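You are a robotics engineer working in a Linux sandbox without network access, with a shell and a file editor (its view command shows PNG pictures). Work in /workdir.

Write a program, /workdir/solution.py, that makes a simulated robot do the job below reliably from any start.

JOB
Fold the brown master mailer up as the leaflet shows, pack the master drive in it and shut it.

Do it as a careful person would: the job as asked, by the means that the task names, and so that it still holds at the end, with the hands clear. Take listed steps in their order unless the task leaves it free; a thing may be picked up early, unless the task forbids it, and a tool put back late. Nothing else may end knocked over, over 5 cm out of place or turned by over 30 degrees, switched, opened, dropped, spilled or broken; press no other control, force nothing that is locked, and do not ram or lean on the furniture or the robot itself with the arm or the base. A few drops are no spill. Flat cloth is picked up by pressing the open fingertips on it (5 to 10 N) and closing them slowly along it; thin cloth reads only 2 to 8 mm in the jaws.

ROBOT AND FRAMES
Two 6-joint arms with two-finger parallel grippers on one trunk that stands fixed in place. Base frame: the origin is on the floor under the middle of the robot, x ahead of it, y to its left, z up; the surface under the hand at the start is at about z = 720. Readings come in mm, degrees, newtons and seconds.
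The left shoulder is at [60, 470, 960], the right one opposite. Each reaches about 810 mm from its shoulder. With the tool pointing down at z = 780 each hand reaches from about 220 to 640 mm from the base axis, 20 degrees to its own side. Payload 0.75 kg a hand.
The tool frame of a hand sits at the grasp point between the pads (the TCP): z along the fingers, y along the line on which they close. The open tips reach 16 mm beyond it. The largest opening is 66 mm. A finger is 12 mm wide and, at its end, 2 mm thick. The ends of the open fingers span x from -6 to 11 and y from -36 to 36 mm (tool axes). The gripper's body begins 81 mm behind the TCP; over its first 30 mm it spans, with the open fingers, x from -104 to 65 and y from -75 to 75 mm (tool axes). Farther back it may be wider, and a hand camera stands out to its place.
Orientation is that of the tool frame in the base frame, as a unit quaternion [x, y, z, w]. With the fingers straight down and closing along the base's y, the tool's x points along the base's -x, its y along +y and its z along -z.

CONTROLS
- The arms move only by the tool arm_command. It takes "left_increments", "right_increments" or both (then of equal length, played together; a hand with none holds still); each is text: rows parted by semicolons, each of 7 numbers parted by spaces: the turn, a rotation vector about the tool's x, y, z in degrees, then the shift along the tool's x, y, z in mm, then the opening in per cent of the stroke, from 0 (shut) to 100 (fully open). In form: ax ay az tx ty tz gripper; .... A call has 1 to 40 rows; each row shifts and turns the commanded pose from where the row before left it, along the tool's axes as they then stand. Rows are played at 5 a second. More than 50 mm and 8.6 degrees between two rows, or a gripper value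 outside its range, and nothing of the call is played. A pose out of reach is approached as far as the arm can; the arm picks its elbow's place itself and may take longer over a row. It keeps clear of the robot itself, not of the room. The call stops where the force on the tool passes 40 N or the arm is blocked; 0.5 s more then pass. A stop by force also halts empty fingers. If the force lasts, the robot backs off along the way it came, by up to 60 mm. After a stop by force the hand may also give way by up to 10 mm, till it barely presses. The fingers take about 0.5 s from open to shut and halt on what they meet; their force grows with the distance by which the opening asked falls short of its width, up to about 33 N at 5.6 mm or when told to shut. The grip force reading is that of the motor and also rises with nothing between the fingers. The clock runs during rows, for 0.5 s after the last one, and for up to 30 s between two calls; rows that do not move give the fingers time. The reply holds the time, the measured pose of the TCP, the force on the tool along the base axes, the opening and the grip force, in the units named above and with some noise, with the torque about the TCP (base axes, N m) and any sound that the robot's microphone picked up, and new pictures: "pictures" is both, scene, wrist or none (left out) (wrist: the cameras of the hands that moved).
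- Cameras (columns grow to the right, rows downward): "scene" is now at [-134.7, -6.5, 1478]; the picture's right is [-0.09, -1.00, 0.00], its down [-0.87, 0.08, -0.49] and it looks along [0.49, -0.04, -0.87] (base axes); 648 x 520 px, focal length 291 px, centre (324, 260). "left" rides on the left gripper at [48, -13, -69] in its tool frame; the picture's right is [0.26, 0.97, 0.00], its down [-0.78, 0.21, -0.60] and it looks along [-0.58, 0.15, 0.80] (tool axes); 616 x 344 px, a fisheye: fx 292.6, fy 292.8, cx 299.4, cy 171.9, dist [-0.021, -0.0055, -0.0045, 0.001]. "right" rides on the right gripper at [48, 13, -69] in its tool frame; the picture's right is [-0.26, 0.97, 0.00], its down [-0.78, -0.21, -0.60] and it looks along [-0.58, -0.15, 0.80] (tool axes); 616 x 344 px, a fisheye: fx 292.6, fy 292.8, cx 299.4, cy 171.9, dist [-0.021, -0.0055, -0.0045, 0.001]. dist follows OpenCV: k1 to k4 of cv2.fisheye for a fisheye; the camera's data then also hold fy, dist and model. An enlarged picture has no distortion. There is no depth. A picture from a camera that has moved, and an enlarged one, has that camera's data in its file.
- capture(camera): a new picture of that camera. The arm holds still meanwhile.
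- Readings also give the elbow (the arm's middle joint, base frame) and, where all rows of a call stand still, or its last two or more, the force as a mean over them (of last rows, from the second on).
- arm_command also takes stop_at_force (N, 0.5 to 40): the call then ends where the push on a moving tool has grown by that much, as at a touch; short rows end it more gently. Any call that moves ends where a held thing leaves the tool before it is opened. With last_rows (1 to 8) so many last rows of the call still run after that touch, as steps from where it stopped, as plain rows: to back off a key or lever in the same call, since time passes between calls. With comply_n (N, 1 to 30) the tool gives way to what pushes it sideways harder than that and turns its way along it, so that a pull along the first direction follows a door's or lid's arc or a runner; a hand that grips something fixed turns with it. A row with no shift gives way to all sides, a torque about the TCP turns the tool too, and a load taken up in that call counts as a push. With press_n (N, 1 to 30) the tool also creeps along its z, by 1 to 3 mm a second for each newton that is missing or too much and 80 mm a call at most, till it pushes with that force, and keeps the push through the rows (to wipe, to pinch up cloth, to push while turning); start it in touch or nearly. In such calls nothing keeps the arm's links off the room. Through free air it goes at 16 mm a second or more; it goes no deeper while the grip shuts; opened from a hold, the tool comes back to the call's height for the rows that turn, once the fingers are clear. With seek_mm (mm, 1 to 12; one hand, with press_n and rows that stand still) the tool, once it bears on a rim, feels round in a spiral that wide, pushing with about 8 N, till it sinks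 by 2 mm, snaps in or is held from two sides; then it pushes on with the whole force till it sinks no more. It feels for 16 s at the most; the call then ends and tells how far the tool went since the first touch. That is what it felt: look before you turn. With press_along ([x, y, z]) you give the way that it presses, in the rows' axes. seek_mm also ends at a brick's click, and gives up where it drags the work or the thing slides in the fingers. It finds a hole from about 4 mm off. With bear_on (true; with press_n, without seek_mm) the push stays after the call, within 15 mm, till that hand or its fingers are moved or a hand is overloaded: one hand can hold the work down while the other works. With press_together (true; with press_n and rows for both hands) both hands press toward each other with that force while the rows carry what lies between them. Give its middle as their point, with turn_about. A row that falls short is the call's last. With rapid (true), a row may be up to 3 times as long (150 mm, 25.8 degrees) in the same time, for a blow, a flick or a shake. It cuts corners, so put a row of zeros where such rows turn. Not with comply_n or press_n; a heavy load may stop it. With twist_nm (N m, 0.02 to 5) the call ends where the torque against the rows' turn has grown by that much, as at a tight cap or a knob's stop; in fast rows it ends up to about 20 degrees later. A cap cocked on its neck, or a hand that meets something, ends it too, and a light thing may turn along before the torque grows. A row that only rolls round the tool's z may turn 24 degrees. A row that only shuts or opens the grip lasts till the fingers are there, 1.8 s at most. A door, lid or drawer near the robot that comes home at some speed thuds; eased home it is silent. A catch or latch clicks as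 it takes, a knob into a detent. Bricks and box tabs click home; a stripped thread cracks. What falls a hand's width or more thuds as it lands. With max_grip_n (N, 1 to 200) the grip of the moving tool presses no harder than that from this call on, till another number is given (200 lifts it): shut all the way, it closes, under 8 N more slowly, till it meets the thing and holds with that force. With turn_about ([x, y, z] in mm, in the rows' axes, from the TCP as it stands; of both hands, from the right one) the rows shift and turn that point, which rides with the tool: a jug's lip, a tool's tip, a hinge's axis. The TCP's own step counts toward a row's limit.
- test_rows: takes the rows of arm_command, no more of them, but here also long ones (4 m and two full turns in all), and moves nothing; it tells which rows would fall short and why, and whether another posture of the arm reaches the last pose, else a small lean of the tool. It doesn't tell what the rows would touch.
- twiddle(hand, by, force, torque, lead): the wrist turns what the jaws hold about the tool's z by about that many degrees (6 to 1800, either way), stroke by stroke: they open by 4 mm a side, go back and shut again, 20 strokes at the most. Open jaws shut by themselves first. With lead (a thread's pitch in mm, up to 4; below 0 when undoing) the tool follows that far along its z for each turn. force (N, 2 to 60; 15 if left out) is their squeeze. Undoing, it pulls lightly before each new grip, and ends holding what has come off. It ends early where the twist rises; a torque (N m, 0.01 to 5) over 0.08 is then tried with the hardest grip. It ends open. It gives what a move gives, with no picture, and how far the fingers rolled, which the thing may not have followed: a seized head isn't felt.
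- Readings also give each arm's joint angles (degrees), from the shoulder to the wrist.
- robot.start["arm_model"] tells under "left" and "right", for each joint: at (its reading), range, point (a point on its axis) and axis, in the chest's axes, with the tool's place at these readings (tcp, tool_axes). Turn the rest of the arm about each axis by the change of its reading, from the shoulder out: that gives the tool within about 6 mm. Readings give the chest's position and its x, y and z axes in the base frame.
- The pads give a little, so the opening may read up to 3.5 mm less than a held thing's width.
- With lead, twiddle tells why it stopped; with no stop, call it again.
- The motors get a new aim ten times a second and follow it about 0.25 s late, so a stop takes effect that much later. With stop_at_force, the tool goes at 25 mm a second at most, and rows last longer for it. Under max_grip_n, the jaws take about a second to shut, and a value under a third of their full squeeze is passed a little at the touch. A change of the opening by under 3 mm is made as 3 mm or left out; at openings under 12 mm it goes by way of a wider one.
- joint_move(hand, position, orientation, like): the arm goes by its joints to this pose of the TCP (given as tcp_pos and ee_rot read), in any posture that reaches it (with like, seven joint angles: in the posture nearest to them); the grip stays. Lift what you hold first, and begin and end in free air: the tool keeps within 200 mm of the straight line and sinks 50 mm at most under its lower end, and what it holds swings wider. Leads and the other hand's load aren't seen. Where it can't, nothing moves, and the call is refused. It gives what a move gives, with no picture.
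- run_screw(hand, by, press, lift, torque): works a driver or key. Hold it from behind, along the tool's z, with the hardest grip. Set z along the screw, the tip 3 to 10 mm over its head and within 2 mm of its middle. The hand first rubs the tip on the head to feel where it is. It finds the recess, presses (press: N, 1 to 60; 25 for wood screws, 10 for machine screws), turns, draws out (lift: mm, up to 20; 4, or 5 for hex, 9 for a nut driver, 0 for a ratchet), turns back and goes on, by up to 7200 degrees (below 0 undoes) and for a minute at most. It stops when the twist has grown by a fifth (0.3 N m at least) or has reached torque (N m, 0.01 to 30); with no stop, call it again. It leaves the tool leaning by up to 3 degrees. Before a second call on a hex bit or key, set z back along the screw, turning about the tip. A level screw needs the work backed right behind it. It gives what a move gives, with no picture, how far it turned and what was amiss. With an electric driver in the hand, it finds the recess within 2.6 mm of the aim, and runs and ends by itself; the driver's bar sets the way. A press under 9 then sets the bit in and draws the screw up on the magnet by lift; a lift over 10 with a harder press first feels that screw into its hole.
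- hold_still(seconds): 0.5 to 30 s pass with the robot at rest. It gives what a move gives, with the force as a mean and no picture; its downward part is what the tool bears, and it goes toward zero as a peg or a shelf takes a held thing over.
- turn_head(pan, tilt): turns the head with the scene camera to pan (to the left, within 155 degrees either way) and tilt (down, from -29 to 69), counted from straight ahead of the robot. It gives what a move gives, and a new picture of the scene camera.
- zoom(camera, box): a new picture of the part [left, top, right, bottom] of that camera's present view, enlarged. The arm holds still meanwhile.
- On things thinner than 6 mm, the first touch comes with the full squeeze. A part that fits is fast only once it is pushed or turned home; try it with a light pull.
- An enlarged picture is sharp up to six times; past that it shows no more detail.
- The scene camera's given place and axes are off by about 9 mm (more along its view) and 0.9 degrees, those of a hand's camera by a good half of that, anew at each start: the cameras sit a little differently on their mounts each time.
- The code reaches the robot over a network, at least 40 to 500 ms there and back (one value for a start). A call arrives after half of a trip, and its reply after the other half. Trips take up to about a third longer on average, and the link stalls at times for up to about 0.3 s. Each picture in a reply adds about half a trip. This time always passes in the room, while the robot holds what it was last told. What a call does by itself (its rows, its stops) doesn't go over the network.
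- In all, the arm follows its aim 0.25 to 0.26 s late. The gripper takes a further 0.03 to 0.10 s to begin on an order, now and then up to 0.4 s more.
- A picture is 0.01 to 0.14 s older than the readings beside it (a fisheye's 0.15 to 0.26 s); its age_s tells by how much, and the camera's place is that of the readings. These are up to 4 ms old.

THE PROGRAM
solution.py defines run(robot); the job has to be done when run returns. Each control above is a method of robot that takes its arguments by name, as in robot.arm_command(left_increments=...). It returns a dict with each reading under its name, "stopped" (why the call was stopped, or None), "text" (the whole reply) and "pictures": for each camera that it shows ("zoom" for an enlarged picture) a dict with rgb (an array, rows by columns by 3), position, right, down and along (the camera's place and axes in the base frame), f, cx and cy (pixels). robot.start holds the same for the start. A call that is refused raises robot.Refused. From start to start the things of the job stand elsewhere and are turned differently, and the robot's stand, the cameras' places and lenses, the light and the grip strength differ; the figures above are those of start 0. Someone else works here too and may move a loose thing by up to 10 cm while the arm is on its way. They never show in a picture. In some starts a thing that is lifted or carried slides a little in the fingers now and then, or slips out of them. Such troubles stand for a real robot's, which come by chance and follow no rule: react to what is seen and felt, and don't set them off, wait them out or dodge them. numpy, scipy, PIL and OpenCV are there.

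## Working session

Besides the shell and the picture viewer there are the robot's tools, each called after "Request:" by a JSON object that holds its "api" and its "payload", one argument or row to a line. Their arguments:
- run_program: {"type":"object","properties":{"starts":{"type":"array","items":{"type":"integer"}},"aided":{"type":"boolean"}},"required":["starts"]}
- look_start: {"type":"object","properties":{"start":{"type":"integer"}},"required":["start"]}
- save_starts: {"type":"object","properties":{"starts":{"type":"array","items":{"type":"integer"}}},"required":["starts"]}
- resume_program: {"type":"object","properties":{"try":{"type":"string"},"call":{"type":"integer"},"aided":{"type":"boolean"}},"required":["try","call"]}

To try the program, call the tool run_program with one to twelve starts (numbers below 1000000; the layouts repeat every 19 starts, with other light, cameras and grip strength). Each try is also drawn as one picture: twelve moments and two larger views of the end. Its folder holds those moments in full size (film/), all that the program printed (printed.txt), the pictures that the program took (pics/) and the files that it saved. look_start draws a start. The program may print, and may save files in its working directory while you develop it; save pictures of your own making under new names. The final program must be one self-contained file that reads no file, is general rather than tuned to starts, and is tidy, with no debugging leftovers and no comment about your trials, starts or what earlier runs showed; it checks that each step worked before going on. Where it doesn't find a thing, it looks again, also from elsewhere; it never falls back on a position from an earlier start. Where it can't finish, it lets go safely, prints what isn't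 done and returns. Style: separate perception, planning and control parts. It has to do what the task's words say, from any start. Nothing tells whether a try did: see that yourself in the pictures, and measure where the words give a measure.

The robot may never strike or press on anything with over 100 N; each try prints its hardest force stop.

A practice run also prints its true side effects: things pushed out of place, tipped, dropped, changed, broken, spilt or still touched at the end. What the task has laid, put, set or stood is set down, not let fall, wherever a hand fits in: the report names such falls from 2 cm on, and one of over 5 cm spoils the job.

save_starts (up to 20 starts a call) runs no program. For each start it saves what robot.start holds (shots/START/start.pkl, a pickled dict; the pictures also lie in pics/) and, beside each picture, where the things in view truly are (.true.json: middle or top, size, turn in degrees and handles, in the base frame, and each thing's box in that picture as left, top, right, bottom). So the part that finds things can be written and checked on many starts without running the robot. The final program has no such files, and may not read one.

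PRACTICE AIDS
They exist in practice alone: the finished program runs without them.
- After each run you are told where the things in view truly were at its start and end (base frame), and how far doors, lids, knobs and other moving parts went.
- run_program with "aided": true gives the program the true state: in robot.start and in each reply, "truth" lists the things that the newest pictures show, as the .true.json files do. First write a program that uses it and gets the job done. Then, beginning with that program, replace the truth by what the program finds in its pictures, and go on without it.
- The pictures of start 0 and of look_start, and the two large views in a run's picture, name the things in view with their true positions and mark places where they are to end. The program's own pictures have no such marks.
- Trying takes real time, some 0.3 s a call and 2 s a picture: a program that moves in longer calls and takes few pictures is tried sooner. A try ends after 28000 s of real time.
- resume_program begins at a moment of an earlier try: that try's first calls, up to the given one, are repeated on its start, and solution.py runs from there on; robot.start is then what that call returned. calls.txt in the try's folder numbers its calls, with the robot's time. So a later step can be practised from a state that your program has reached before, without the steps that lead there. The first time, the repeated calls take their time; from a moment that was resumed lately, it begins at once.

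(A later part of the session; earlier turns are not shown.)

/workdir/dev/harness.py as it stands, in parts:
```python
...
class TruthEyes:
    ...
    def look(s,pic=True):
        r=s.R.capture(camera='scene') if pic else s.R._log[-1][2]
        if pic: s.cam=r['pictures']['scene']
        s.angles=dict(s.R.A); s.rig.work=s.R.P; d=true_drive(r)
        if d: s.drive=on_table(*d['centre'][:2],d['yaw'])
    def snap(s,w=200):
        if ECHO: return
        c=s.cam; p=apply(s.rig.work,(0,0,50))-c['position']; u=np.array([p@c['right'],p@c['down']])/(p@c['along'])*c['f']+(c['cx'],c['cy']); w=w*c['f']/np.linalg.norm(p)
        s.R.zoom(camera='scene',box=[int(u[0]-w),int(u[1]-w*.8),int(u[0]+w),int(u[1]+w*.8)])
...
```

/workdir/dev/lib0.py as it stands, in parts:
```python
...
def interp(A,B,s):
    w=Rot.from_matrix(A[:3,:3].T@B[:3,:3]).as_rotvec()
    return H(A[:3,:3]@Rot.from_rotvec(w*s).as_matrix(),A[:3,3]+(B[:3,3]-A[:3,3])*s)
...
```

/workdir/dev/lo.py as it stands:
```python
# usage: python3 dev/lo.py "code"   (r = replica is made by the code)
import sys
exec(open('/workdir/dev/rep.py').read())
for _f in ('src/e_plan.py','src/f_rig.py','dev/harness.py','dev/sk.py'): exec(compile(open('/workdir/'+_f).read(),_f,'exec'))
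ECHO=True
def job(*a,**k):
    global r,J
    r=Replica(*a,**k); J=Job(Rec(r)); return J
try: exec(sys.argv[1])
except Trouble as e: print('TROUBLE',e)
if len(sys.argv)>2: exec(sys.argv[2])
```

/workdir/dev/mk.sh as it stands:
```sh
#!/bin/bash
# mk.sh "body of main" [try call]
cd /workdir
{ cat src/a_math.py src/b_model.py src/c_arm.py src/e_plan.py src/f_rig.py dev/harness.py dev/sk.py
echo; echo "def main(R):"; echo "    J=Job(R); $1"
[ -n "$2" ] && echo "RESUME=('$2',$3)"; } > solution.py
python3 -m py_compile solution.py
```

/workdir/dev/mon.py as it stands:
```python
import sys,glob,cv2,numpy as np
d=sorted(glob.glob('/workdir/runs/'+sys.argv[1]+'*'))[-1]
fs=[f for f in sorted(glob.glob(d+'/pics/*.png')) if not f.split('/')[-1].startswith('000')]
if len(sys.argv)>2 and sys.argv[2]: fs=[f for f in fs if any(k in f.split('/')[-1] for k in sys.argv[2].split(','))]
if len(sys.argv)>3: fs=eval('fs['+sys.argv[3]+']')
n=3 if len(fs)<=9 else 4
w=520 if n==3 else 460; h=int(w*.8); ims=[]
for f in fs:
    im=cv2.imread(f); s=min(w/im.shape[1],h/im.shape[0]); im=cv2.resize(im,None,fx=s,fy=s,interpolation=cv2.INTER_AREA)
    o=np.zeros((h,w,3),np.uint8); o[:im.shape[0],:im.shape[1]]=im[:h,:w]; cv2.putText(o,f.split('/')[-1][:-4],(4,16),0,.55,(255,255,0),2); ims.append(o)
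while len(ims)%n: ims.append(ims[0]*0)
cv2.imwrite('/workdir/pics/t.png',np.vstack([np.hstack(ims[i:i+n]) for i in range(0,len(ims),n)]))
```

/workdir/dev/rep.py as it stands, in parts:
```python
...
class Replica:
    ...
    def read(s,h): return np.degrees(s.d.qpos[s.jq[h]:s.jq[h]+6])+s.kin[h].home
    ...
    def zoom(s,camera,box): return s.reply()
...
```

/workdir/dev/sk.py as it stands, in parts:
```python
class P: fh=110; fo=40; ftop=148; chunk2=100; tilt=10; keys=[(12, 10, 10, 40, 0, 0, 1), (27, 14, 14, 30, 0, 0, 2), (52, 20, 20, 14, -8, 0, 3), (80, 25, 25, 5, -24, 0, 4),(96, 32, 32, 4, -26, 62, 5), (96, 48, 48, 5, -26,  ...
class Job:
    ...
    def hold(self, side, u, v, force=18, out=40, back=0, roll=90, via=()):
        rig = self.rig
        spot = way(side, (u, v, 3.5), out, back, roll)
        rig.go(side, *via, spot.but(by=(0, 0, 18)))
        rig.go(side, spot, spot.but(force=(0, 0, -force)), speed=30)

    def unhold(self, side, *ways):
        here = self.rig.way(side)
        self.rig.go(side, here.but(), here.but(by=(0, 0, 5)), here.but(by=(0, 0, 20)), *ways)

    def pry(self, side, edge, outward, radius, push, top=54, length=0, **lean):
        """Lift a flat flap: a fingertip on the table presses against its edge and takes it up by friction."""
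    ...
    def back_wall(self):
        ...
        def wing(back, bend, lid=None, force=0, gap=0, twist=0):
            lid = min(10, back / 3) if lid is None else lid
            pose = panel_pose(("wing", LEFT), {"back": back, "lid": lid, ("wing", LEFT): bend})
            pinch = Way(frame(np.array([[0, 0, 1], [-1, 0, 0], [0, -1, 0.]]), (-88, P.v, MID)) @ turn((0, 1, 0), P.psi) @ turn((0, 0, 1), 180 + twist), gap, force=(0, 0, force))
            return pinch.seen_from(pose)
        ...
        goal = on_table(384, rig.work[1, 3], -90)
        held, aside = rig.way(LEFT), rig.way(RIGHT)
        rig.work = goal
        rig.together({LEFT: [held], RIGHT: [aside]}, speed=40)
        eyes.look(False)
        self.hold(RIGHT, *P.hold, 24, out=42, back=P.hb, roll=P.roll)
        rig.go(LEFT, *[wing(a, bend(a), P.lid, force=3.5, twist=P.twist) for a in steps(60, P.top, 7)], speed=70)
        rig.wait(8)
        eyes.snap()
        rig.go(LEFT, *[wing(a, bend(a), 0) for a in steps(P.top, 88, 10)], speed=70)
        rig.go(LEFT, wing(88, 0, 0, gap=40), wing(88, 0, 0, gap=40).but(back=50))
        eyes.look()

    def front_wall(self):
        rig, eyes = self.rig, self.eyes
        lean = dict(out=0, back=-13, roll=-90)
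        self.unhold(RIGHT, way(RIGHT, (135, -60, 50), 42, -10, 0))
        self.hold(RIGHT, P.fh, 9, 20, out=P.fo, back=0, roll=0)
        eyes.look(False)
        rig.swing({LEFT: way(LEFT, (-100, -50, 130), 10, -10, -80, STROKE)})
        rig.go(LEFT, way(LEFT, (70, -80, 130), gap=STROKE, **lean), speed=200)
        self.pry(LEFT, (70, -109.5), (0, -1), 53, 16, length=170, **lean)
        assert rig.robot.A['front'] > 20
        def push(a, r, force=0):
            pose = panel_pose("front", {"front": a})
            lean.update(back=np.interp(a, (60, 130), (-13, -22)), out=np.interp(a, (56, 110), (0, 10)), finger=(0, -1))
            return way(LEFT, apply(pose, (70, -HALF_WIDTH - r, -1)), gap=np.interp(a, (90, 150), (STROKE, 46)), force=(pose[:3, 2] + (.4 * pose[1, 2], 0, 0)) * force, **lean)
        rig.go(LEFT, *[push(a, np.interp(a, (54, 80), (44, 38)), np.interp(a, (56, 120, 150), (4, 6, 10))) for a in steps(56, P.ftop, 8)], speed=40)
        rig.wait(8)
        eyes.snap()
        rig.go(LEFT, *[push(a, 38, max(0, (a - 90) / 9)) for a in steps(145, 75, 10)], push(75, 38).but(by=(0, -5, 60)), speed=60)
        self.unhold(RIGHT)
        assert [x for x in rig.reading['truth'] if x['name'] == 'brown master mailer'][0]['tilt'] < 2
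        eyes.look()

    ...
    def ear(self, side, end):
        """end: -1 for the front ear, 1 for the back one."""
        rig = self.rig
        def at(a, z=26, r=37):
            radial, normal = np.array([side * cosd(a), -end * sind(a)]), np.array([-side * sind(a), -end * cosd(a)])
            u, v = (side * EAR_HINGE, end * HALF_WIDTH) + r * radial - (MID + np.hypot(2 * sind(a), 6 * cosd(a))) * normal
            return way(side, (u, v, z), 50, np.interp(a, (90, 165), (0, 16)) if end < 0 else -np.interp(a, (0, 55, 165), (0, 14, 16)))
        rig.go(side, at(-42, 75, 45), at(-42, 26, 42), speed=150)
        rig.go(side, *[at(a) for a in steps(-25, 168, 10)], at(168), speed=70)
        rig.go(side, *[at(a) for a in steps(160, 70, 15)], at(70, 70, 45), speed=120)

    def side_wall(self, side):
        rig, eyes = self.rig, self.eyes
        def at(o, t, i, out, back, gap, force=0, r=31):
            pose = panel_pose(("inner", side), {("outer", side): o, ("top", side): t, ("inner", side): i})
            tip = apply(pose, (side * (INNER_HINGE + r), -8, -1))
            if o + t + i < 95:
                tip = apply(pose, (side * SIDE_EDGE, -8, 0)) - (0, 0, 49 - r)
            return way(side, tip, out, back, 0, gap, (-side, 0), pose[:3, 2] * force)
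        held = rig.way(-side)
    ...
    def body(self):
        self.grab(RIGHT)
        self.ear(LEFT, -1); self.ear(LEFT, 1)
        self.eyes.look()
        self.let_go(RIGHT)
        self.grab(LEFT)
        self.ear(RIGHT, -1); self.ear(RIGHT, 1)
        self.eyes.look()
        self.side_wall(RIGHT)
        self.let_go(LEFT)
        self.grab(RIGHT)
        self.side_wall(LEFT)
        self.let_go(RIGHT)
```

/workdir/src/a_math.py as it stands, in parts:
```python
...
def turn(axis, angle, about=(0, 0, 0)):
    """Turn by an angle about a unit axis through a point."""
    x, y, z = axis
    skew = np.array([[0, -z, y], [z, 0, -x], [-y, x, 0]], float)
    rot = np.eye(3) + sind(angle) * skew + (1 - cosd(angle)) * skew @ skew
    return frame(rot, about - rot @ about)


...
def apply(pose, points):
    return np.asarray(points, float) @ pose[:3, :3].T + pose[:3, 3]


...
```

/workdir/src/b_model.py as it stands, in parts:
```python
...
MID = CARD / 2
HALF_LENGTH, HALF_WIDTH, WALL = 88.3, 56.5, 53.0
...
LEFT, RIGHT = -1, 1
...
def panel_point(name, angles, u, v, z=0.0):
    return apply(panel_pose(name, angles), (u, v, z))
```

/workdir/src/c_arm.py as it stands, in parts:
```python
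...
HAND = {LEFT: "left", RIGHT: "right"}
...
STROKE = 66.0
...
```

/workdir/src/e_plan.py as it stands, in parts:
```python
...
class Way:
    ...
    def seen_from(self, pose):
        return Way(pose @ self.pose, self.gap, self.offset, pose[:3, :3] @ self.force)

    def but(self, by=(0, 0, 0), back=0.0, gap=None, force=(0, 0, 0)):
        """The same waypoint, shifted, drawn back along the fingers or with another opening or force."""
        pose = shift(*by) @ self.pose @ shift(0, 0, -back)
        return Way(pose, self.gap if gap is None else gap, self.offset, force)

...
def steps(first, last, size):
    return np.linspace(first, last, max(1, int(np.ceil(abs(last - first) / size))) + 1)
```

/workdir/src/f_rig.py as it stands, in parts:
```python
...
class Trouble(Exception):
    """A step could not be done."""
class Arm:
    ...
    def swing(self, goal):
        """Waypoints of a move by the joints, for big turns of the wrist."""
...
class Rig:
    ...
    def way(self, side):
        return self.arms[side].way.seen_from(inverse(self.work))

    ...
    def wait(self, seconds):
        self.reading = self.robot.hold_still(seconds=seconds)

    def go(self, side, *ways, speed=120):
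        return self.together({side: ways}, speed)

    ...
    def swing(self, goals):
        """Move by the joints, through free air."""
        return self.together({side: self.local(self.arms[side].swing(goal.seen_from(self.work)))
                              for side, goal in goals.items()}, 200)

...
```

View /workdir/pics/t.png

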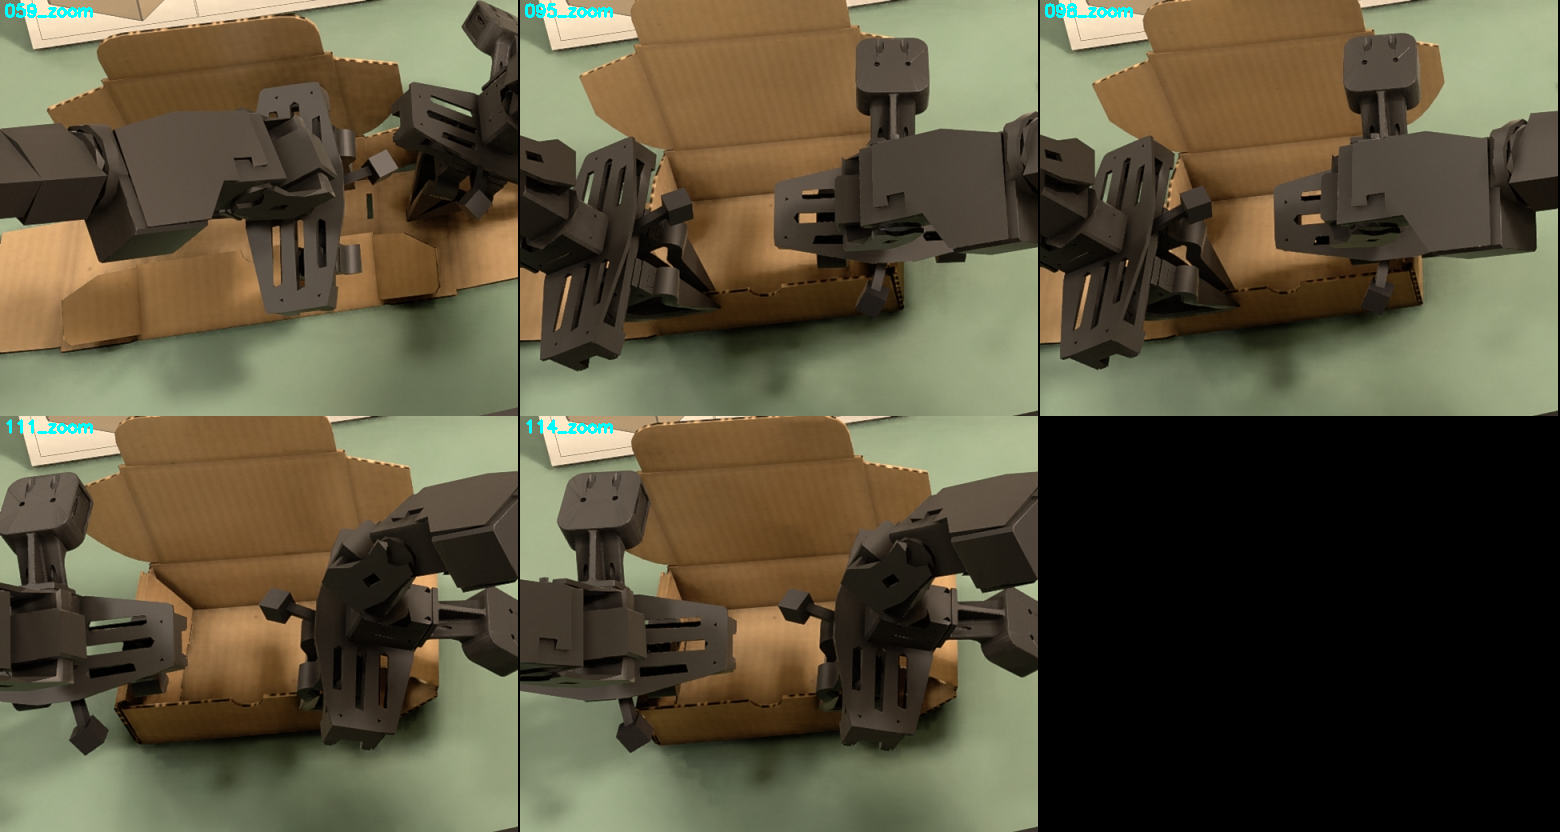

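```bash
cd /workdir; python3 - <<'E'
s=open('dev/sk.py').read()
s=s.replace("""        eyes.snap()
        close = []""","""        if P.stop: rig.robot.zoom(camera=HAND[-side], box=[150, 20, 450, 240]); raise Trouble('stop')
        eyes.snap()
        close = []""").replace("class P: ","class P: stop=0; ")
open('dev/sk.py','w').write(s)
E
dev/mk.sh "P.chunk2=3; P.stop=1; J.back_wall(); J.front_wall(); J.body()" 028 65
```

```text
(no output)
```

Request:
{"api": "resume_program", "payload": {
  "try": "028_start12",
  "call": 65,
  "aided": true
}}

```text
start 12: the program ran to its end; ended at 237 s after 13 calls; force stops 0; side effects: master box front is still touched; master box right inner is still touched; picture: runs/029_start12/film.png
truly, at the start (base frame, mm): brown master mailer middle [315.0, 104.0, 721.0], turned -88.0 degrees; master drive middle [510.0, -174.0, 730.0], turned -57.0 degrees; brown master mailer inside top [319.0, 104.0, 723.0], turned -88.0 degrees; brown master mailer right inner wall middle [322.0, -70.0, 721.0], turned to 0.0 degrees (shut 90.0, open 0.0); brown master mailer right wall top middle [321.0, -41.0, 721.0], turned to 0.0 degrees (shut 90.0, open 0.0); brown master mailer right outer wall middle [320.0, -11.0, 721.0], turned to -0.0 degrees (shut 90.0, open 0.0); brown master mailer left back ear middle [392.0, 217.0, 721.0], turned to 0.0 degrees (shut 90.0, open 0.0); brown master mailer left outer wall middle [310.0, 219.0, 721.0], turned to -0.0 degrees (shut 90.0, open 0.0); brown master mailer back wall middle [398.0, 107.0, 721.0], turned to -0.0 degrees (shut 90.0, open 0.0); brown master mailer left wall top middle [309.0, 249.0, 721.0], turned to 0.0 degrees (shut 90.0, open 0.0); brown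 master mailer right back ear middle [401.0, -2.0, 721.0], turned to 0.0 degrees (shut 90.0, open 0.0); brown master mailer right front ear middle [238.0, -9.0, 721.0], turned to -0.0 degrees (shut 90.0, open 0.0); brown master mailer left lid wing middle [477.0, 207.0, 721.0], turned to 0.0 degrees (shut 90.0, open 0.0); brown master mailer left inner wall middle [308.0, 278.0, 721.0], turned to 0.0 degrees (shut 90.0, open 0.0); brown master mailer lid middle [479.0, 110.0, 721.0], turned to -0.0 degrees (shut 90.0, open 0.0); brown master mailer left front ear middle [229.0, 210.0, 721.0], turned to -0.0 degrees (shut 90.0, open 0.0)
truly, at the end (base frame, mm): brown master mailer middle [389.0, 104.0, 721.0], turned -96.0 degrees; master drive middle [510.0, -174.0, 730.0], turned -57.0 degrees; brown master mailer inside top [393.0, 103.0, 723.0], turned -96.0 degrees; brown master mailer right inner wall middle [381.0, 36.0, 767.0], turned to 97.1 degrees (shut 90.0, open 0.0); brown master mailer right wall top middle [379.0, 13.0, 778.0], turned to 29.5 degrees (shut 90.0, open 0.0); brown master mailer right front ear middle [347.0, 22.0, 748.0], turned to 89.0 degrees (shut 90.0, open 0.0); brown master mailer right outer wall middle [379.0, 14.0, 748.0], turned to 85.1 degrees (shut 90.0, open 0.0); brown master mailer left front ear middle [365.0, 194.0, 748.0], turned to 84.4 degrees (shut 90.0, open 0.0); brown master mailer front wall middle [331.0, 110.0, 748.0], turned to 87.6 degrees (shut 90.0, open 0.0); brown master mailer right back ear middle [417.0, 14.0, 752.0], turned to 88.0 degrees (shut 90.0, open 0.0); brown master mailer left outer wall middle [401.0, 218.0, 722.0], turned to 0.8 degrees (shut 90.0, open 0.0); brown master mailer left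 back ear middle [436.0, 187.0, 751.0], turned to 84.0 degrees (shut 90.0, open 0.0); brown master mailer right lid wing middle [451.0, 0.0, 829.0], turned to 0.4 degrees (shut 90.0, open 0.0); brown master mailer back wall middle [451.0, 97.0, 748.0], turned to 77.3 degrees (shut 90.0, open 0.0); brown master mailer left wall top middle [404.0, 248.0, 722.0], turned to 1.3 degrees (shut 90.0, open 0.0); brown master mailer lid middle [461.0, 96.0, 828.0], turned to 7.7 degrees (shut 90.0, open 0.0)
truly, parts that move: brown master mailer right inner wall turns from 90 (shut) to 0 (open) degrees: 0 at the start, 0 to 97.4 on the way, 97.1 at the end; brown master mailer right wall top turns from 90 (shut) to 0 (open) degrees: 0 at the start, 0 to 80.1 on the way, 29.5 at the end; brown master mailer right outer wall turns from 90 (shut) to 0 (open) degrees: -0 at the start, -0 to 85.1 on the way, 85.1 at the end; brown master mailer left back ear turns from 90 (shut) to 0 (open) degrees: 0 at the start, -14.1 to 161.2 on the way, 84 at the end; brown master mailer left outer wall turns from 90 (shut) to 0 (open) degrees: -0 at the start, -0.1 to 6 on the way, 0.8 at the end; brown master mailer back wall turns from 90 (shut) to 0 (open) degrees: -0 at the start, -0 to 86.9 on the way, 77.3 at the end; brown master mailer left wall top turns from 90 (shut) to 0 (open) degrees: 0 at the start, 0 to 2.3 on the way, 1.3 at the end; brown master mailer right back ear turns from 90 (shut) to 0 (open) degrees: 0 at the start, -14.1 to 157.2 on the way, 88 at the end
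```

```bash
cd /workdir; tail -n +65 runs/029*/out.txt | cut -c1-220; python3 dev/mon.py 029 zoom
```

```text
65 218 side_wall (391 109 -95) lo=1 ro=13 rt=8 ri=7 |l -39 -59 32 e -1 1 -2 F 4 4 -7 o2 |r 182 -11 13 e 2 0 -3 F -3 1 3 o0 
66 221 side_wall (392 109 -95) ro=12 |r 189 -12 28 e 1 0 -2 F -2 1 3 o0 
67 222 side_wall (393 110 -94) ro=17 rt=23 ri=14 |r 175 -11 52 e 1 4 1 F -2 -1 2 o0 
68 224 side_wall (393 109 -95) ro=24 rt=38 |r 157 -9 68 e -1 5 3 F -5 1 -1 o0 
69 225 side_wall (392 108 -96) rfe=79 ro=30 rt=50 |r 136 -8 77 e -2 3 1 F -5 1 -0 o0 
70 226 side_wall (391 108 -96 t2) rfe=85 ro=40 rt=58 F=90 |r 117 -8 84 e -3 2 2 F -6 2 -1 o0 
71 228 side_wall (391 108 -96 t3) rfe=87 ro=49 rt=62 |r 101 -8 88 e -2 1 2 F -5 1 -0 o0 
72 229 side_wall (392 108 -96) ro=58 rt=68 ri=13 F=88 |r 84 -11 86 e -2 0 -0 F -6 1 -1 o0 
73 231 side_wall ro=66 rt=80 |r 65 -12 76 e 0 0 -4 F 1 -2 -3 o31 
74 232 side_wall rbe=86 ro=77 rt=70 ri=30 |r 49 -14 65 e -1 -3 -3 F -5 2 -6 o62 
75 234 side_wall rfe=89 ro=81 rt=37 ri=79 |r 50 -14 50 e 1 -3 -4 F 5 -1 -6 o63 
76 235 side_wall (390 105 -96) rbe=88 ro=84 rt=26 ri=96 |r 51 -14 44 e -1 -5 1 F 10 0 -2 o51 
77 237 side_wall (389 104 -96) rt=28 ri=97 |r 52 -14 42 e -2 -6 2 F 9 0 -2 o47 
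78 0 zoom B=77 
TROUBLE stop
```

View /workdir/pics/t.png

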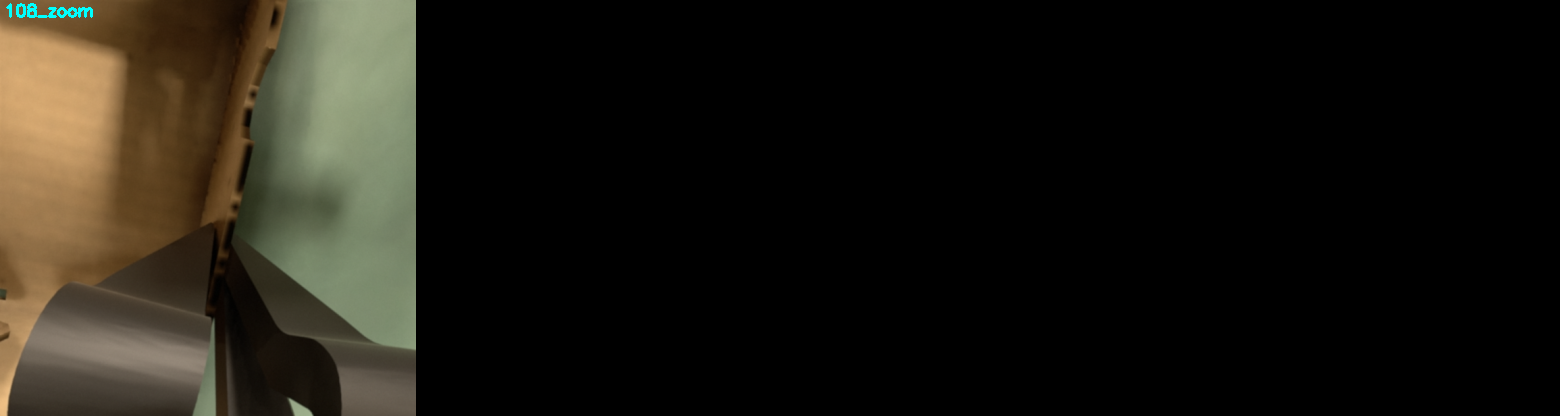

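```bash
cd /workdir; python3 - <<'E'
s=open('dev/sk.py').read()
s=s.replace("""        rig.go(LEFT, *[wing(a, bend(a), 0) for a in steps(P.top, 88, 10)], speed=70)
        rig.go(LEFT, wing(88, 0, 0, gap=40), wing(88, 0, 0, gap=40).but(back=50))
""","""        rig.go(LEFT, *[wing(a, bend(a), 0) for a in steps(P.top, 92, 10)], *[wing(92, 0, -a) for a in steps(0, 42, 7)], speed=70)
        rig.go(LEFT, wing(90, 0, -17), wing(90, 0, -17, gap=40), wing(90, 0, -17, gap=40).but(back=50))
""")
s=s.replace("""    def side_wall(self, side):""","""    def straighten(self, side):
        rig = self.rig
        def at(back, u=96):
            spot = panel_point("lid", {"back": back, "lid": rig.robot.A['lid']}, side * u, 165, -14)
            return way(side, spot, 55, 0, 0)
        rig.go(side, at(85, 160), at(62, 150), at(62), speed=150)
        rig.go(side, at(80), at(95), speed=50)
        rig.go(side, at(80), at(80, 170), speed=150)

    def side_wall(self, side):""")
s=s.replace("""        self.eyes.look()
        self.side_wall(RIGHT)""","""        self.eyes.look()
        self.straighten(RIGHT)
        self.side_wall(RIGHT)""")
s=s.replace("""        rig.go(side, *[at(a) for a in steps(-25, 168, 10)], at(168), speed=70)""","""        last = at(168).but(force=(0, 3 * end, 0))
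        rig.go(side, *[at(a) for a in steps(-25, 160, 10)], last, last, last, speed=70)""")
s=s.replace("        if P.stop: rig.robot.zoom(camera=HAND[-side], box=[150, 20, 450, 240]); raise Trouble('stop')\n","")
open('dev/sk.py','w').write(s)
E
python3 dev/lo.py "job(12,err=1); J.back_wall(); J.front_wall(); J.body()" | cut -c1-200 | sed -n '22,27p;43,200p' | cut -d'|' -f1,2,3 | sed 's/|[lr][^|]* o[-0-9]*//g'
```

```text
22 73 back_wall (380 105 -91) B=153 lid=13 lw=-38  L.f-/l wing:14
23 81 hold R.f+/r wing:1
24 87 back_wall (379 106 -90 t1) B=81 lid=-29 lw=-0  
25 90 back_wall (380 105 -90) B=83 lid=-10 lw=-5  
26 90 capt 
27 93 unhold (379 105 -90)  
43 151 ear  
44 156 ear (383 107 -90) lid=-7 lfe=156 lw=-9  R.f+/front:12 R.f-/front:11 L.f+/l front ear:0 L.f-/l front ear:4 L.d405/l wing:4
45 159 ear lfe=89  
46 160 ear  
47 166 ear (386 105 -91) B=79 lbe=153  R.f+/front:14 R.f-/front:16 L.f+/l back ear:0 L.f-/l back ear:4
48 168 ear (385 105 -91) lbe=88  
49 168 capt 
50 171 let_go (385 106 -91) F=86  
51 177 grab   
52 180 grab (385 104 -92) F=89  L.f+/front:6 L.f-/front:6
53 182 ear  
54 188 ear (386 106 -92) B=80 rfe=140 rw=-2  R.f-/r front ear:0 R.f+/r front ear:3 R.d405/r wing:5
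55 190 ear rfe=79  
56 192 ear  
57 198 ear (389 108 -91) B=75 rbe=154  L.f+/front:16 L.f-/front:17 R.f-/r back ear:1 R.f+/r back ear:4
58 201 ear (388 107 -92) B=80 rbe=88  
59 201 capt 
60 203 straighten (387 107 -92)  
61 205 straighten (386 107 -92 t2) F=91 B=90 lid=-0  R.f+/r wing:1
62 206 straighten (386 107 -92) F=89 rw=0  
63 209 side_wall  
64 210 side_wall (386 110 -92 t10) F=87 lo=8  
65 212 side_wall (387 112 -92 t9)  R.f+/r inner:7
66 214 side_wall (385 106 -92) F=89 B=88 ro=19 rt=8 ri=7   
67 222 side_wall (384 104 -93) lfe=87 lo=6 rfe=89 ro=87 rt=80 ri=61  R.f+/r inner:4
68 225 side_wall (386 106 -92) rbe=90 ro=91 rt=90 ri=90 uter:12
69 226 side_wall (385 105 -92)  L.f+/front:16 R.f+/r inner:17
70 228 side_wall lbe=86  
71 228 capt 
72 231 let_go  
73 235 grab F=88 lw=-11   
74 239 grab (381 107 -90) F=90 B=86  R.f+/front:6 R.f-/front:6
75 240 side_wall  
76 242 side_wall (383 102 -90 t10) F=87  
77 243 side_wall  
78 246 side_wall (382 108 -90) F=90 lo=19 lt=9 li=7   L.f-/l inner:1
79 253 side_wall (380 110 -90) lbe=89 lfe=89 lo=86 lt=74 li=66  L.f-/l inner:5
80 257 side_wall (384 107 -90) lo=90 lt=90 li=90 uter:8
81 258 side_wall  L.f-/l inner:17
82 260 side_wall (383 108 -90)  
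83 260 capt 
84 263 let_go  
```

```bash
cd /workdir; sed -i 's/\*\[wing(92, 0, -a) for a in steps(0, 42, 7)\]/*[wing(92, 0, -a, force=a \/ 9) for a in steps(0, 46, 7)]/' dev/sk.py; dev/mk.sh "J.back_wall(); J.front_wall(); J.body()"
```

```text
(no output)
```

Request:
{"api": "run_program", "payload": {
  "starts": [12],
  "aided": true
}}

```text
start 12: the program ran to its end; ended at 129 s after 36 calls; force stops 0; side effects: master box right side is still touched; picture: runs/030_start12/film.png
truly, at the start (base frame, mm): brown master mailer middle [315.0, 104.0, 721.0], turned -88.0 degrees; master drive middle [510.0, -174.0, 730.0], turned -57.0 degrees; brown master mailer inside top [319.0, 104.0, 723.0], turned -88.0 degrees; brown master mailer right inner wall middle [322.0, -70.0, 721.0], turned to 0.0 degrees (shut 90.0, open 0.0); brown master mailer right wall top middle [321.0, -41.0, 721.0], turned to 0.0 degrees (shut 90.0, open 0.0); brown master mailer right outer wall middle [320.0, -11.0, 721.0], turned to -0.0 degrees (shut 90.0, open 0.0); brown master mailer left back ear middle [392.0, 217.0, 721.0], turned to 0.0 degrees (shut 90.0, open 0.0); brown master mailer left outer wall middle [310.0, 219.0, 721.0], turned to -0.0 degrees (shut 90.0, open 0.0); brown master mailer back wall middle [398.0, 107.0, 721.0], turned to -0.0 degrees (shut 90.0, open 0.0); brown master mailer left wall top middle [309.0, 249.0, 721.0], turned to 0.0 degrees (shut 90.0, open 0.0); brown master mailer right back ear middle [401.0, -2.0, 721.0], turned to 0.0 degrees (shut 90.0, open 0.0); brown master mailer right front ear middle [238.0, -9.0, 721.0], turned to -0.0 degrees (shut 90.0, open 0.0); brown master mailer left lid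 wing middle [477.0, 207.0, 721.0], turned to 0.0 degrees (shut 90.0, open 0.0); brown master mailer left inner wall middle [308.0, 278.0, 721.0], turned to 0.0 degrees (shut 90.0, open 0.0); brown master mailer lid middle [479.0, 110.0, 721.0], turned to -0.0 degrees (shut 90.0, open 0.0); brown master mailer left front ear middle [229.0, 210.0, 721.0], turned to -0.0 degrees (shut 90.0, open 0.0)
truly, at the end (base frame, mm): brown master mailer middle [383.0, 112.0, 722.0], turned -90.0 degrees; master drive middle [510.0, -174.0, 730.0], turned -57.0 degrees; brown master mailer inside top [387.0, 112.0, 723.0], turned -90.0 degrees; brown master mailer right outer wall middle [382.0, -3.0, 721.0], turned to -0.0 degrees (shut 90.0, open 0.0); brown master mailer right wall top middle [382.0, -33.0, 721.0], turned to 0.6 degrees (shut 90.0, open 0.0); brown master mailer right back ear middle [448.0, 3.0, 745.0], turned to -13.4 degrees (shut 90.0, open 0.0); brown master mailer right inner wall middle [382.0, -62.0, 722.0], turned to -0.0 degrees (shut 90.0, open 0.0); brown master mailer right front ear middle [300.0, 3.0, 722.0], turned to 0.5 degrees (shut 90.0, open 0.0); brown master mailer front wall middle [300.0, 113.0, 722.0], turned to 0.3 degrees (shut 90.0, open 0.0); brown master mailer back wall middle [443.0, 112.0, 748.0], turned to 81.1 degrees (shut 90.0, open 0.0); brown master mailer right lid wing middle [463.0, 15.0, 828.0], turned to 1.4 degrees (shut 90.0, open 0.0); brown master mailer lid middle [463.0, 112.0, 827.0], turned to -8.0 degrees (shut 90.0, open 0.0); brown master mailer left outer wall middle [383.0, 227.0, 722.0], turned to -0.0 degrees (shut 90.0, open 0.0); brown master mailer tuck flap middle [486.0, 111.0, 901.0], turned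 to 0.3 degrees (shut 90.0, open 0.0); brown master mailer left front ear middle [302.0, 222.0, 722.0], turned to 0.0 degrees (shut 90.0, open 0.0); brown master mailer left lid wing middle [464.0, 208.0, 828.0], turned to 0.7 degrees (shut 90.0, open 0.0)
truly, parts that move: brown master mailer right inner wall turns from 90 (shut) to 0 (open) degrees: 0 at the start, 0 to 0 on the way, -0 at the end; brown master mailer right wall top turns from 90 (shut) to 0 (open) degrees: 0 at the start, 0 to 0.6 on the way, 0.6 at the end; brown master mailer right outer wall turns from 90 (shut) to 0 (open) degrees: -0 at the start, -0 to 0.6 on the way, -0 at the end; brown master mailer left back ear turns from 90 (shut) to 0 (open) degrees: 0 at the start, -29 to 0 on the way, -13.4 at the end; brown master mailer left outer wall turns from 90 (shut) to 0 (open) degrees: -0 at the start, -0.1 to 0.1 on the way, -0 at the end; brown master mailer back wall turns from 90 (shut) to 0 (open) degrees: -0 at the start, -0.1 to 81.3 on the way, 81.1 at the end; brown master mailer left wall top turns from 90 (shut) to 0 (open) degrees: 0 at the start, 0 to 0.1 on the way, 0.1 at the end; brown master mailer right back ear turns from 90 (shut) to 0 (open) degrees: 0 at the start, -13.4 to 0.2 on the way, -13.4 at the end
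```

```bash
cd /workdir; cat > dev/sh.sh <<'E'
#!/bin/bash
# sh.sh run [from] [to]: the log without hand readings
sed -n "${2:-1},${3:-9999}p" /workdir/runs/$1*/out.txt | sed 's/|[lr][^|]* o[-0-9]\+//g' | awk 'NF>3' | cut -c1-170
E
chmod +x dev/sh.sh; dev/sh.sh 030 20;  python3 dev/mon.py 030 zoom
```

```text
21 68 hold (384 111 -90)  
22 75 back_wall (360 108 -94) lid=27 lbe=-9 lw=-31  
23 84 hold (358 108 -95) lid=21 lbe=-29 
25 92 back_wall (384 111 -90 t1) B=81 lid=-27 lbe=-13 lw=-1  
26 95 back_wall (385 111 -91) lid=-8 rbe=-13  
28 99 unhold (384 110 -91)  
30 104 hold (385 111 -90)  
35 123 pry (383 112 -90)   
```

```bash
cd /workdir; sed -n '7,10p;28,40p' runs/030*/out.txt
```

```text
7 14 pry |l -127 171 12 e -3 -5 -3 F 1 2 -1 o66 
8 16 pry |l -125 175 -1 e -1 -1 0 F 4 7 -12 o66 
9 22 pry (316 105 -88) lw=6 |l -126 171 -1 e -1 -3 -2 F 1 0 -1 o66 |r 58 170 3 e -1 1 -0 F -4 5 -25 o0 
10 28 pry (317 106 -88) lw=65 |l -93 172 27 e 4 -1 0 F 5 3 -2 o66 |r 58 169 4 e -1 1 0 F -8 4 -25 o0 
28 99 unhold (384 110 -91) |r 135 -58 48 e 0 2 -2 F 2 -1 3 o0 
29 101 hold |r 110 9 20 e 0 0 -1 F -3 3 -2 o0 
30 104 hold (385 111 -90) |r 110 9 3 e -1 1 -1 F -5 4 -27 o0 
31 108 front_wall |l -101 -50 130 e -1 0 -0 F -2 -2 1 o64 
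32 110 front_wall |l 71 -80 130 e 1 0 0 F 4 0 -1 o64 
33 112 pry |l 70 -115 14 e 0 0 -1 F 0 0 -2 o64 
34 114 pry |l 70 -114 -2 e 0 1 -1 F 6 3 -10 o64 
35 123 pry (383 112 -90) |l 69 -112 -1 e -2 1 -2 F 2 1 -1 o64 |r 110 9 3 e -2 -1 -1 F -4 4 -27 o0 
36 129 pry |l 66 -57 37 e -5 24 2 F 3 2 0 o64 |r 110 9 3 e -2 -2 -1 F -6 -2 -26 o0 
TROUBLE 
```

```bash
cd /workdir; python3 - <<'E'
s=open('dev/sk.py').read()
s=s.replace("""        rig.go(LEFT, *[wing(a, bend(a), 0) for a in steps(P.top, 92, 10)], *[wing(92, 0, -a, force=a / 9) for a in steps(0, 46, 7)], speed=70)
        rig.go(LEFT, wing(90, 0, -17), wing(90, 0, -17, gap=40), wing(90, 0, -17, gap=40).but(back=50))
""","""        rig.go(LEFT, *[wing(a, bend(a), 0) for a in steps(P.top, 88, 10)], speed=70)
        self.unhold(RIGHT)
        eyes.look(False)
        self.hold(RIGHT, 70, -72, 20, out=40, back=-16, roll=0)
        def tipped(a, pull=0):
            tip = turn((1, 0, 0), a, np.array([0, -HALF_WIDTH, MID]))
            return wing(88 - a / 5, 0, 0).but(force=(0, 0, pull)).seen_from(tip)
        rig.go(LEFT, *[tipped(a, 3) for a in steps(0, P.pre, 6)], speed=60)
        rig.wait(2)
        eyes.snap()
        rig.go(LEFT, *[tipped(a) for a in steps(P.pre, 25, 8)], speed=80)
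        self.unhold(RIGHT, way(RIGHT, (135, -60, 60), 40, -10, 0))
        rig.go(LEFT, *[tipped(a) for a in steps(25, 0, 8)], *[wing(92, 0, -a, force=a / 9) for a in steps(0, 30, 7)], speed=70)
        rig.go(LEFT, wing(90, 0, -12), wing(90, 0, -12, gap=40), wing(90, 0, -12, gap=40).but(back=50))
""")
a=s.index("        self.unhold(RIGHT, way(RIGHT, (135, -60, 50), 42, -10, 0))"); b=s.index("        self.hold(RIGHT, P.fh")
s=s[:a]+s[b:]
a=s.index("        self.pry(LEFT, (70, -109.5)"); b=s.index("        def push(a, r")
s=s[:a]+s[b:]
s=s.replace("""        rig.go(LEFT, *[push(a, np.interp(a, (54, 80), (44, 38)), np.interp(a, (56, 120, 150), (4, 6, 10))) for a in steps(56, P.ftop, 8)], speed=40)
""","""        low = way(LEFT, (70, -120, 5), gap=STROKE, finger=(0, -1), **lean)
        rig.go(LEFT, low.but(by=(0, 0, 70)), low)
        rig.go(LEFT, *[push(a, np.interp(a, (8, 40, 80), (49, 44, 38)), np.interp(a, (8, 30, 120, 150), (0, 4, 6, 10))) for a in steps(8, P.ftop, 8)], speed=40)
""").replace("class P: ","class P: pre=60; ")
s=s.replace("""        rig.swing({LEFT: way(LEFT, (-100, -50, 130), 10, -10, -80, STROKE)})
        rig.go(LEFT, way(LEFT, (70, -80, 130), gap=STROKE, **lean), speed=200)""","""        rig.swing({LEFT: way(LEFT, (-100, -50, 130), 10, -10, -80, STROKE)})
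        rig.go(LEFT, way(LEFT, (70, -80, 110), gap=STROKE, **lean), speed=200)""")
open('dev/sk.py','w').write(s)
E
python3 dev/lo.py "job(12,err=1); J.back_wall(); J.front_wall()" | cut -c1-200 | sed -n '22,200p'
```

```text
22 73 back_wall (380 105 -91) B=153 lid=13 lw=-38 |l -89 -19 42 e -4 2 2 F 4 2 -9 o3 L.f-/l wing:14
23 81 hold R.f+/r wing:1
24 85 back_wall (380 104 -91 t1) B=86 lid=3 lw=2 |l -91 59 86 e -2 1 -1 F 0 0 0 o3 
25 87 unhold (384 101 -88) lw=-1 |r 68 -105 23 e 0 0 -0 F 0 0 0 o-1 L.f+/l wing:16
26 88 hold (385 99 -87) |r 68 -74 21 e 1 1 -0 F 0 0 0 o-1 
27 91 hold (386 99 -87) |r 67 -75 5 e 0 1 2 F -1 1 -22 o-1 R.f-/front:22
28 96 back_wall (336 99 -84 t55) F=55 B=79 lw=-3 rbe=2 |l -90 -8 156 e -1 -1 -3 F 2 -1 3 o3 L.f+/l wing:15 R.d405/r back ear:2
29 98 hold (335 99 -84 t55) ro=2 
30 101 back_wall (372 100 -86 t22) F=22 B=82 lid=6 rfe=2 |l -89 37 130 e -3 2 -1 F 2 0 1 o3 
31 104 unhold (373 99 -86 t23) B=83 lid=3 |r 131 -55 60 e 0 0 -0 F 0 0 0 o-1 
32 108 back_wall (384 85 -78 t17) lid=-3 lw=-11 |l -89 85 85 e 1 -2 2 F 0 -1 -1 o3 
33 110 back_wall (391 87 -78) |l -137 84 101 e 0 0 -0 F 0 0 0 o40 
34 110 capt 
35 112 hold |r 111 10 21 e 1 1 -0 F 0 0 0 o-1 
36 115 hold (391 88 -78) ro=0 |r 111 10 4 e 1 1 1 F -1 1 -22 o-1 R.f-/r outer:22
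37 119 front_wall |l -100 -50 130 e 0 0 0 F 0 0 0 o66 
38 121 front_wall |l 70 -81 110 e 0 -1 -0 F 0 0 0 o66 
TROUBLE the left hand cannot reach [301.  -2. 807.] [ 66.  42.  71. -14.  64. 173.]
```

```bash
cd /workdir; python3 - <<'E'
s=open('dev/sk.py').read()
s=s.replace("""        rig.go(LEFT, *[wing(a, bend(a), 0) for a in steps(P.top, 88, 10)], speed=70)
        self.unhold(RIGHT)
""","""        rig.go(LEFT, *[wing(a, bend(a), 0) for a in steps(P.top, 92, 10)], *[wing(92, 0, -a, force=a / 9) for a in steps(0, 42, 7)],
               wing(86, 0, -8), speed=70)
        self.unhold(RIGHT)
""")
s=s.replace("return wing(88 - a / 5, 0, 0).but(force=(0, 0, pull))","return wing(86 - a / 6, 0, -8).but(force=(0, 0, pull))")
a=s.index("        rig.go(LEFT, *[tipped(a) for a in steps(P.pre, 25, 8)]"); b=s.index("        eyes.look()\n\n    def front_wall")
s=s[:a]+"""        rig.go(LEFT, *[tipped(a) for a in steps(P.pre, 22, 8)], speed=80)
        rig.go(LEFT, tipped(22).but(gap=40), tipped(22).but(gap=40, back=50))
        here = rig.way(RIGHT)
        rig.go(RIGHT, here.but(), here.but(by=(0, 0, 14)), speed=12)
        rig.go(RIGHT, here.but(by=(10, 0, 50)), way(RIGHT, (135, -60, 70), 40, -10, 0))
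"""+s[b:]
s=s.replace("lean = dict(out=0, back=-13, roll=-90)","lean = dict(out=5, back=-14, roll=-80)").replace("back=np.interp(a, (60, 130), (-13, -22)), out=np.interp(a, (56, 110), (0, 10))","back=np.interp(a, (60, 130), (-14, -22)), out=np.interp(a, (56, 110), (5, 10))")
s=s.replace("way(LEFT, (70, -80, 110)","way(LEFT, (64, -80, 110)").replace("way(LEFT, (70, -120, 5)","way(LEFT, (64, -120, 5)").replace("apply(pose, (70, -HALF_WIDTH - r, -1))","apply(pose, (64, -HALF_WIDTH - r, -1))")
open('dev/sk.py','w').write(s)
E
python3 dev/lo.py "job(12,err=1); J.back_wall(); J.front_wall()" | cut -c1-200 | sed -n '22,200p'; dev/mk.sh "J.back_wall(); J.front_wall(); J.body()"
```

```text
22 73 back_wall (380 105 -91) B=153 lid=13 lw=-38 |l -89 -19 42 e -4 2 2 F 4 2 -9 o3 L.f-/l wing:14
23 81 hold R.f+/r wing:1
24 88 back_wall (381 103 -91) B=85 lid=-6 lw=0 |l -91 66 85 e -1 1 -1 F 1 0 0 o3 L.f-/l wing:22
25 91 unhold (382 100 -90) lw=-2 |r 70 -101 23 e 0 -1 -0 F 0 0 0 o-1 
26 92 hold (382 99 -89 t1) |r 68 -73 21 e 0 1 -0 F 0 0 0 o-1 
27 95 hold (383 99 -89 t1) |r 67 -74 5 e -1 1 2 F -1 0 -22 o-1 R.f-/front:22
28 100 back_wall (333 101 -86 t55) F=54 B=79 lw=-4 ro=2 |l -89 -4 160 e -1 -1 -2 F 2 -1 2 o3 R.d405/r back ear:2
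29 102 hold (332 100 -85 t55) lid=-3 
30 104 back_wall (371 101 -87 t19) F=19 lid=-1 rfe=2 |l -89 47 127 e -3 2 -1 F 1 0 1 o3 
31 106 back_wall (373 102 -87 t17) F=17 B=81 |l -133 44 143 e 0 0 -0 F 0 0 0 o40 
32 109 back_wall (381 100 -87) lw=-5 |r 68 -73 17 e 1 1 -0 F 0 0 0 o-1 
33 111 back_wall |r 133 -65 70 e 0 0 -0 F 0 0 0 o-1 
34 111 capt 
35 113 hold |r 111 10 21 e 1 1 -0 F 0 0 0 o-1 
36 115 hold (381 101 -87) ro=0 |r 111 10 4 e 0 1 1 F -1 1 -21 o-1 R.f-/r outer:21
37 120 front_wall |l -100 -50 130 e 0 0 0 F 0 0 0 o66 
38 122 front_wall |l 64 -81 110 e 0 -1 -0 F 0 0 0 o66 
39 123 front_wall |l 64 -120 5 e 0 0 -0 F 0 0 0 o66 
40 128 front_wall (384 101 -88) F=145 |l 67 -27 26 e 3 1 2 F 0 4 -8 o47 L.f+/front:9
41 136 hold (385 101 -88) rfe=1 
42 140 front_wall F=86 lw=-7 |l 65 -77 97 e 0 0 -0 F 0 0 0 o66 
43 142 unhold |r 111 8 23 e 1 1 -0 F 0 0 0 o-1 
44 142 capt 
```

Request:
{"api": "run_program", "payload": {
  "starts": [12],
  "aided": true
}}

```text
start 12: the program ran to its end; ended at 292 s after 95 calls; force stops 0; side effects: none; picture: runs/031_start12/film.png
truly, at the start (base frame, mm): brown master mailer middle [315.0, 104.0, 721.0], turned -88.0 degrees; master drive middle [510.0, -174.0, 730.0], turned -57.0 degrees; brown master mailer inside top [319.0, 104.0, 723.0], turned -88.0 degrees; brown master mailer right inner wall middle [322.0, -70.0, 721.0], turned to 0.0 degrees (shut 90.0, open 0.0); brown master mailer right wall top middle [321.0, -41.0, 721.0], turned to 0.0 degrees (shut 90.0, open 0.0); brown master mailer right outer wall middle [320.0, -11.0, 721.0], turned to -0.0 degrees (shut 90.0, open 0.0); brown master mailer left back ear middle [392.0, 217.0, 721.0], turned to 0.0 degrees (shut 90.0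, open 0.0); brown master mailer left outer wall middle [310.0, 219.0, 721.0], turned to -0.0 degrees (shut 90.0, open 0.0); brown master mailer back wall middle [398.0, 107.0, 721.0], turned to -0.0 degrees (shut 90.0, open 0.0); brown master mailer left wall top middle [309.0, 249.0, 721.0], turned to 0.0 degrees (shut 90.0, open 0.0); brown master mailer right back ear middle [401.0, -2.0, 721.0], turned to 0.0 degrees (shut 90.0, open 0.0); brown master mailer right front ear middle [238.0, -9.0, 721.0], turned to -0.0 degrees (shut 90.0, open 0.0); brown master mailer left lid wing middle [477.0, 207.0, 721.0], turned to 0.0 degrees (shut 90.0, open 0.0); brown master mailer left inner wall middle [308.0, 278.0, 721.0], turned to 0.0 degrees (shut 90.0, open 0.0); brown master mailer lid middle [479.0, 110.0, 721.0], turned to -0.0 degrees (shut 90.0, open 0.0); brown master mailer left front ear middle [229.0, 210.0, 721.0], turned to -0.0 degrees (shut 90.0, open 0.0)
truly, at the end (base frame, mm): brown master mailer middle [395.0, 108.0, 721.0], turned -96.0 degrees; master drive middle [510.0, -174.0, 730.0], turned -57.0 degrees; brown master mailer inside top [399.0, 108.0, 723.0], turned -96.0 degrees; brown master mailer left inner wall middle [406.0, 207.0, 781.0], turned to 60.3 degrees (shut 90.0, open 0.0); brown master mailer left front ear middle [372.0, 199.0, 748.0], turned to 84.3 degrees (shut 90.0, open 0.0); brown master mailer left wall top middle [409.0, 230.0, 766.0], turned to 41.8 degrees (shut 90.0, open 0.0); brown master mailer left outer wall middle [407.0, 213.0, 742.0], turned to 50.2 degrees (shut 90.0, open 0.0); brown master mailer right inner wall middle [383.0, -5.0, 783.0], turned to 42.1 degrees (shut 90.0, open 0.0); brown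 master mailer left back ear middle [439.0, 192.0, 749.0], turned to 83.4 degrees (shut 90.0, open 0.0); brown master mailer right front ear middle [353.0, 24.0, 748.0], turned to 82.0 degrees (shut 90.0, open 0.0); brown master mailer left lid wing middle [474.0, 197.0, 830.0], turned to 1.2 degrees (shut 90.0, open 0.0); brown master mailer front wall middle [338.0, 115.0, 748.0], turned to 87.2 degrees (shut 90.0, open 0.0); brown master mailer right wall top middle [381.0, -20.0, 759.0], turned to 45.7 degrees (shut 90.0, open 0.0); brown master mailer right outer wall middle [383.0, 0.0, 738.0], turned to 39.2 degrees (shut 90.0, open 0.0); brown master mailer right lid wing middle [453.0, 5.0, 830.0], turned to 1.0 degrees (shut 90.0, open 0.0); brown master mailer lid middle [464.0, 101.0, 829.0], turned to -1.6 degrees (shut 90.0, open 0.0)
truly, parts that move: brown master mailer right inner wall turns from 90 (shut) to 0 (open) degrees: 0 at the start, 0 to 78.4 on the way, 42.1 at the end; brown master mailer right wall top turns from 90 (shut) to 0 (open) degrees: 0 at the start, -0.1 to 86.6 on the way, 45.7 at the end; brown master mailer right outer wall turns from 90 (shut) to 0 (open) degrees: -0 at the start, -0.1 to 90.2 on the way, 39.2 at the end; brown master mailer left back ear turns from 90 (shut) to 0 (open) degrees: 0 at the start, -29.4 to 158.3 on the way, 83.4 at the end; brown master mailer left outer wall turns from 90 (shut) to 0 (open) degrees: -0 at the start, -0 to 90.5 on the way, 50.2 at the end; brown master mailer back wall turns from 90 (shut) to 0 (open) degrees: -0 at the start, -0.1 to 90.8 on the way, 84.1 at the end; brown master mailer left wall top turns from 90 (shut) to 0 (open) degrees: 0 at the start, 0 to 72.2 on the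 way, 41.8 at the end; brown master mailer right back ear turns from 90 (shut) to 0 (open) degrees: 0 at the start, -13.7 to 168.3 on the way, 87.9 at the end
```

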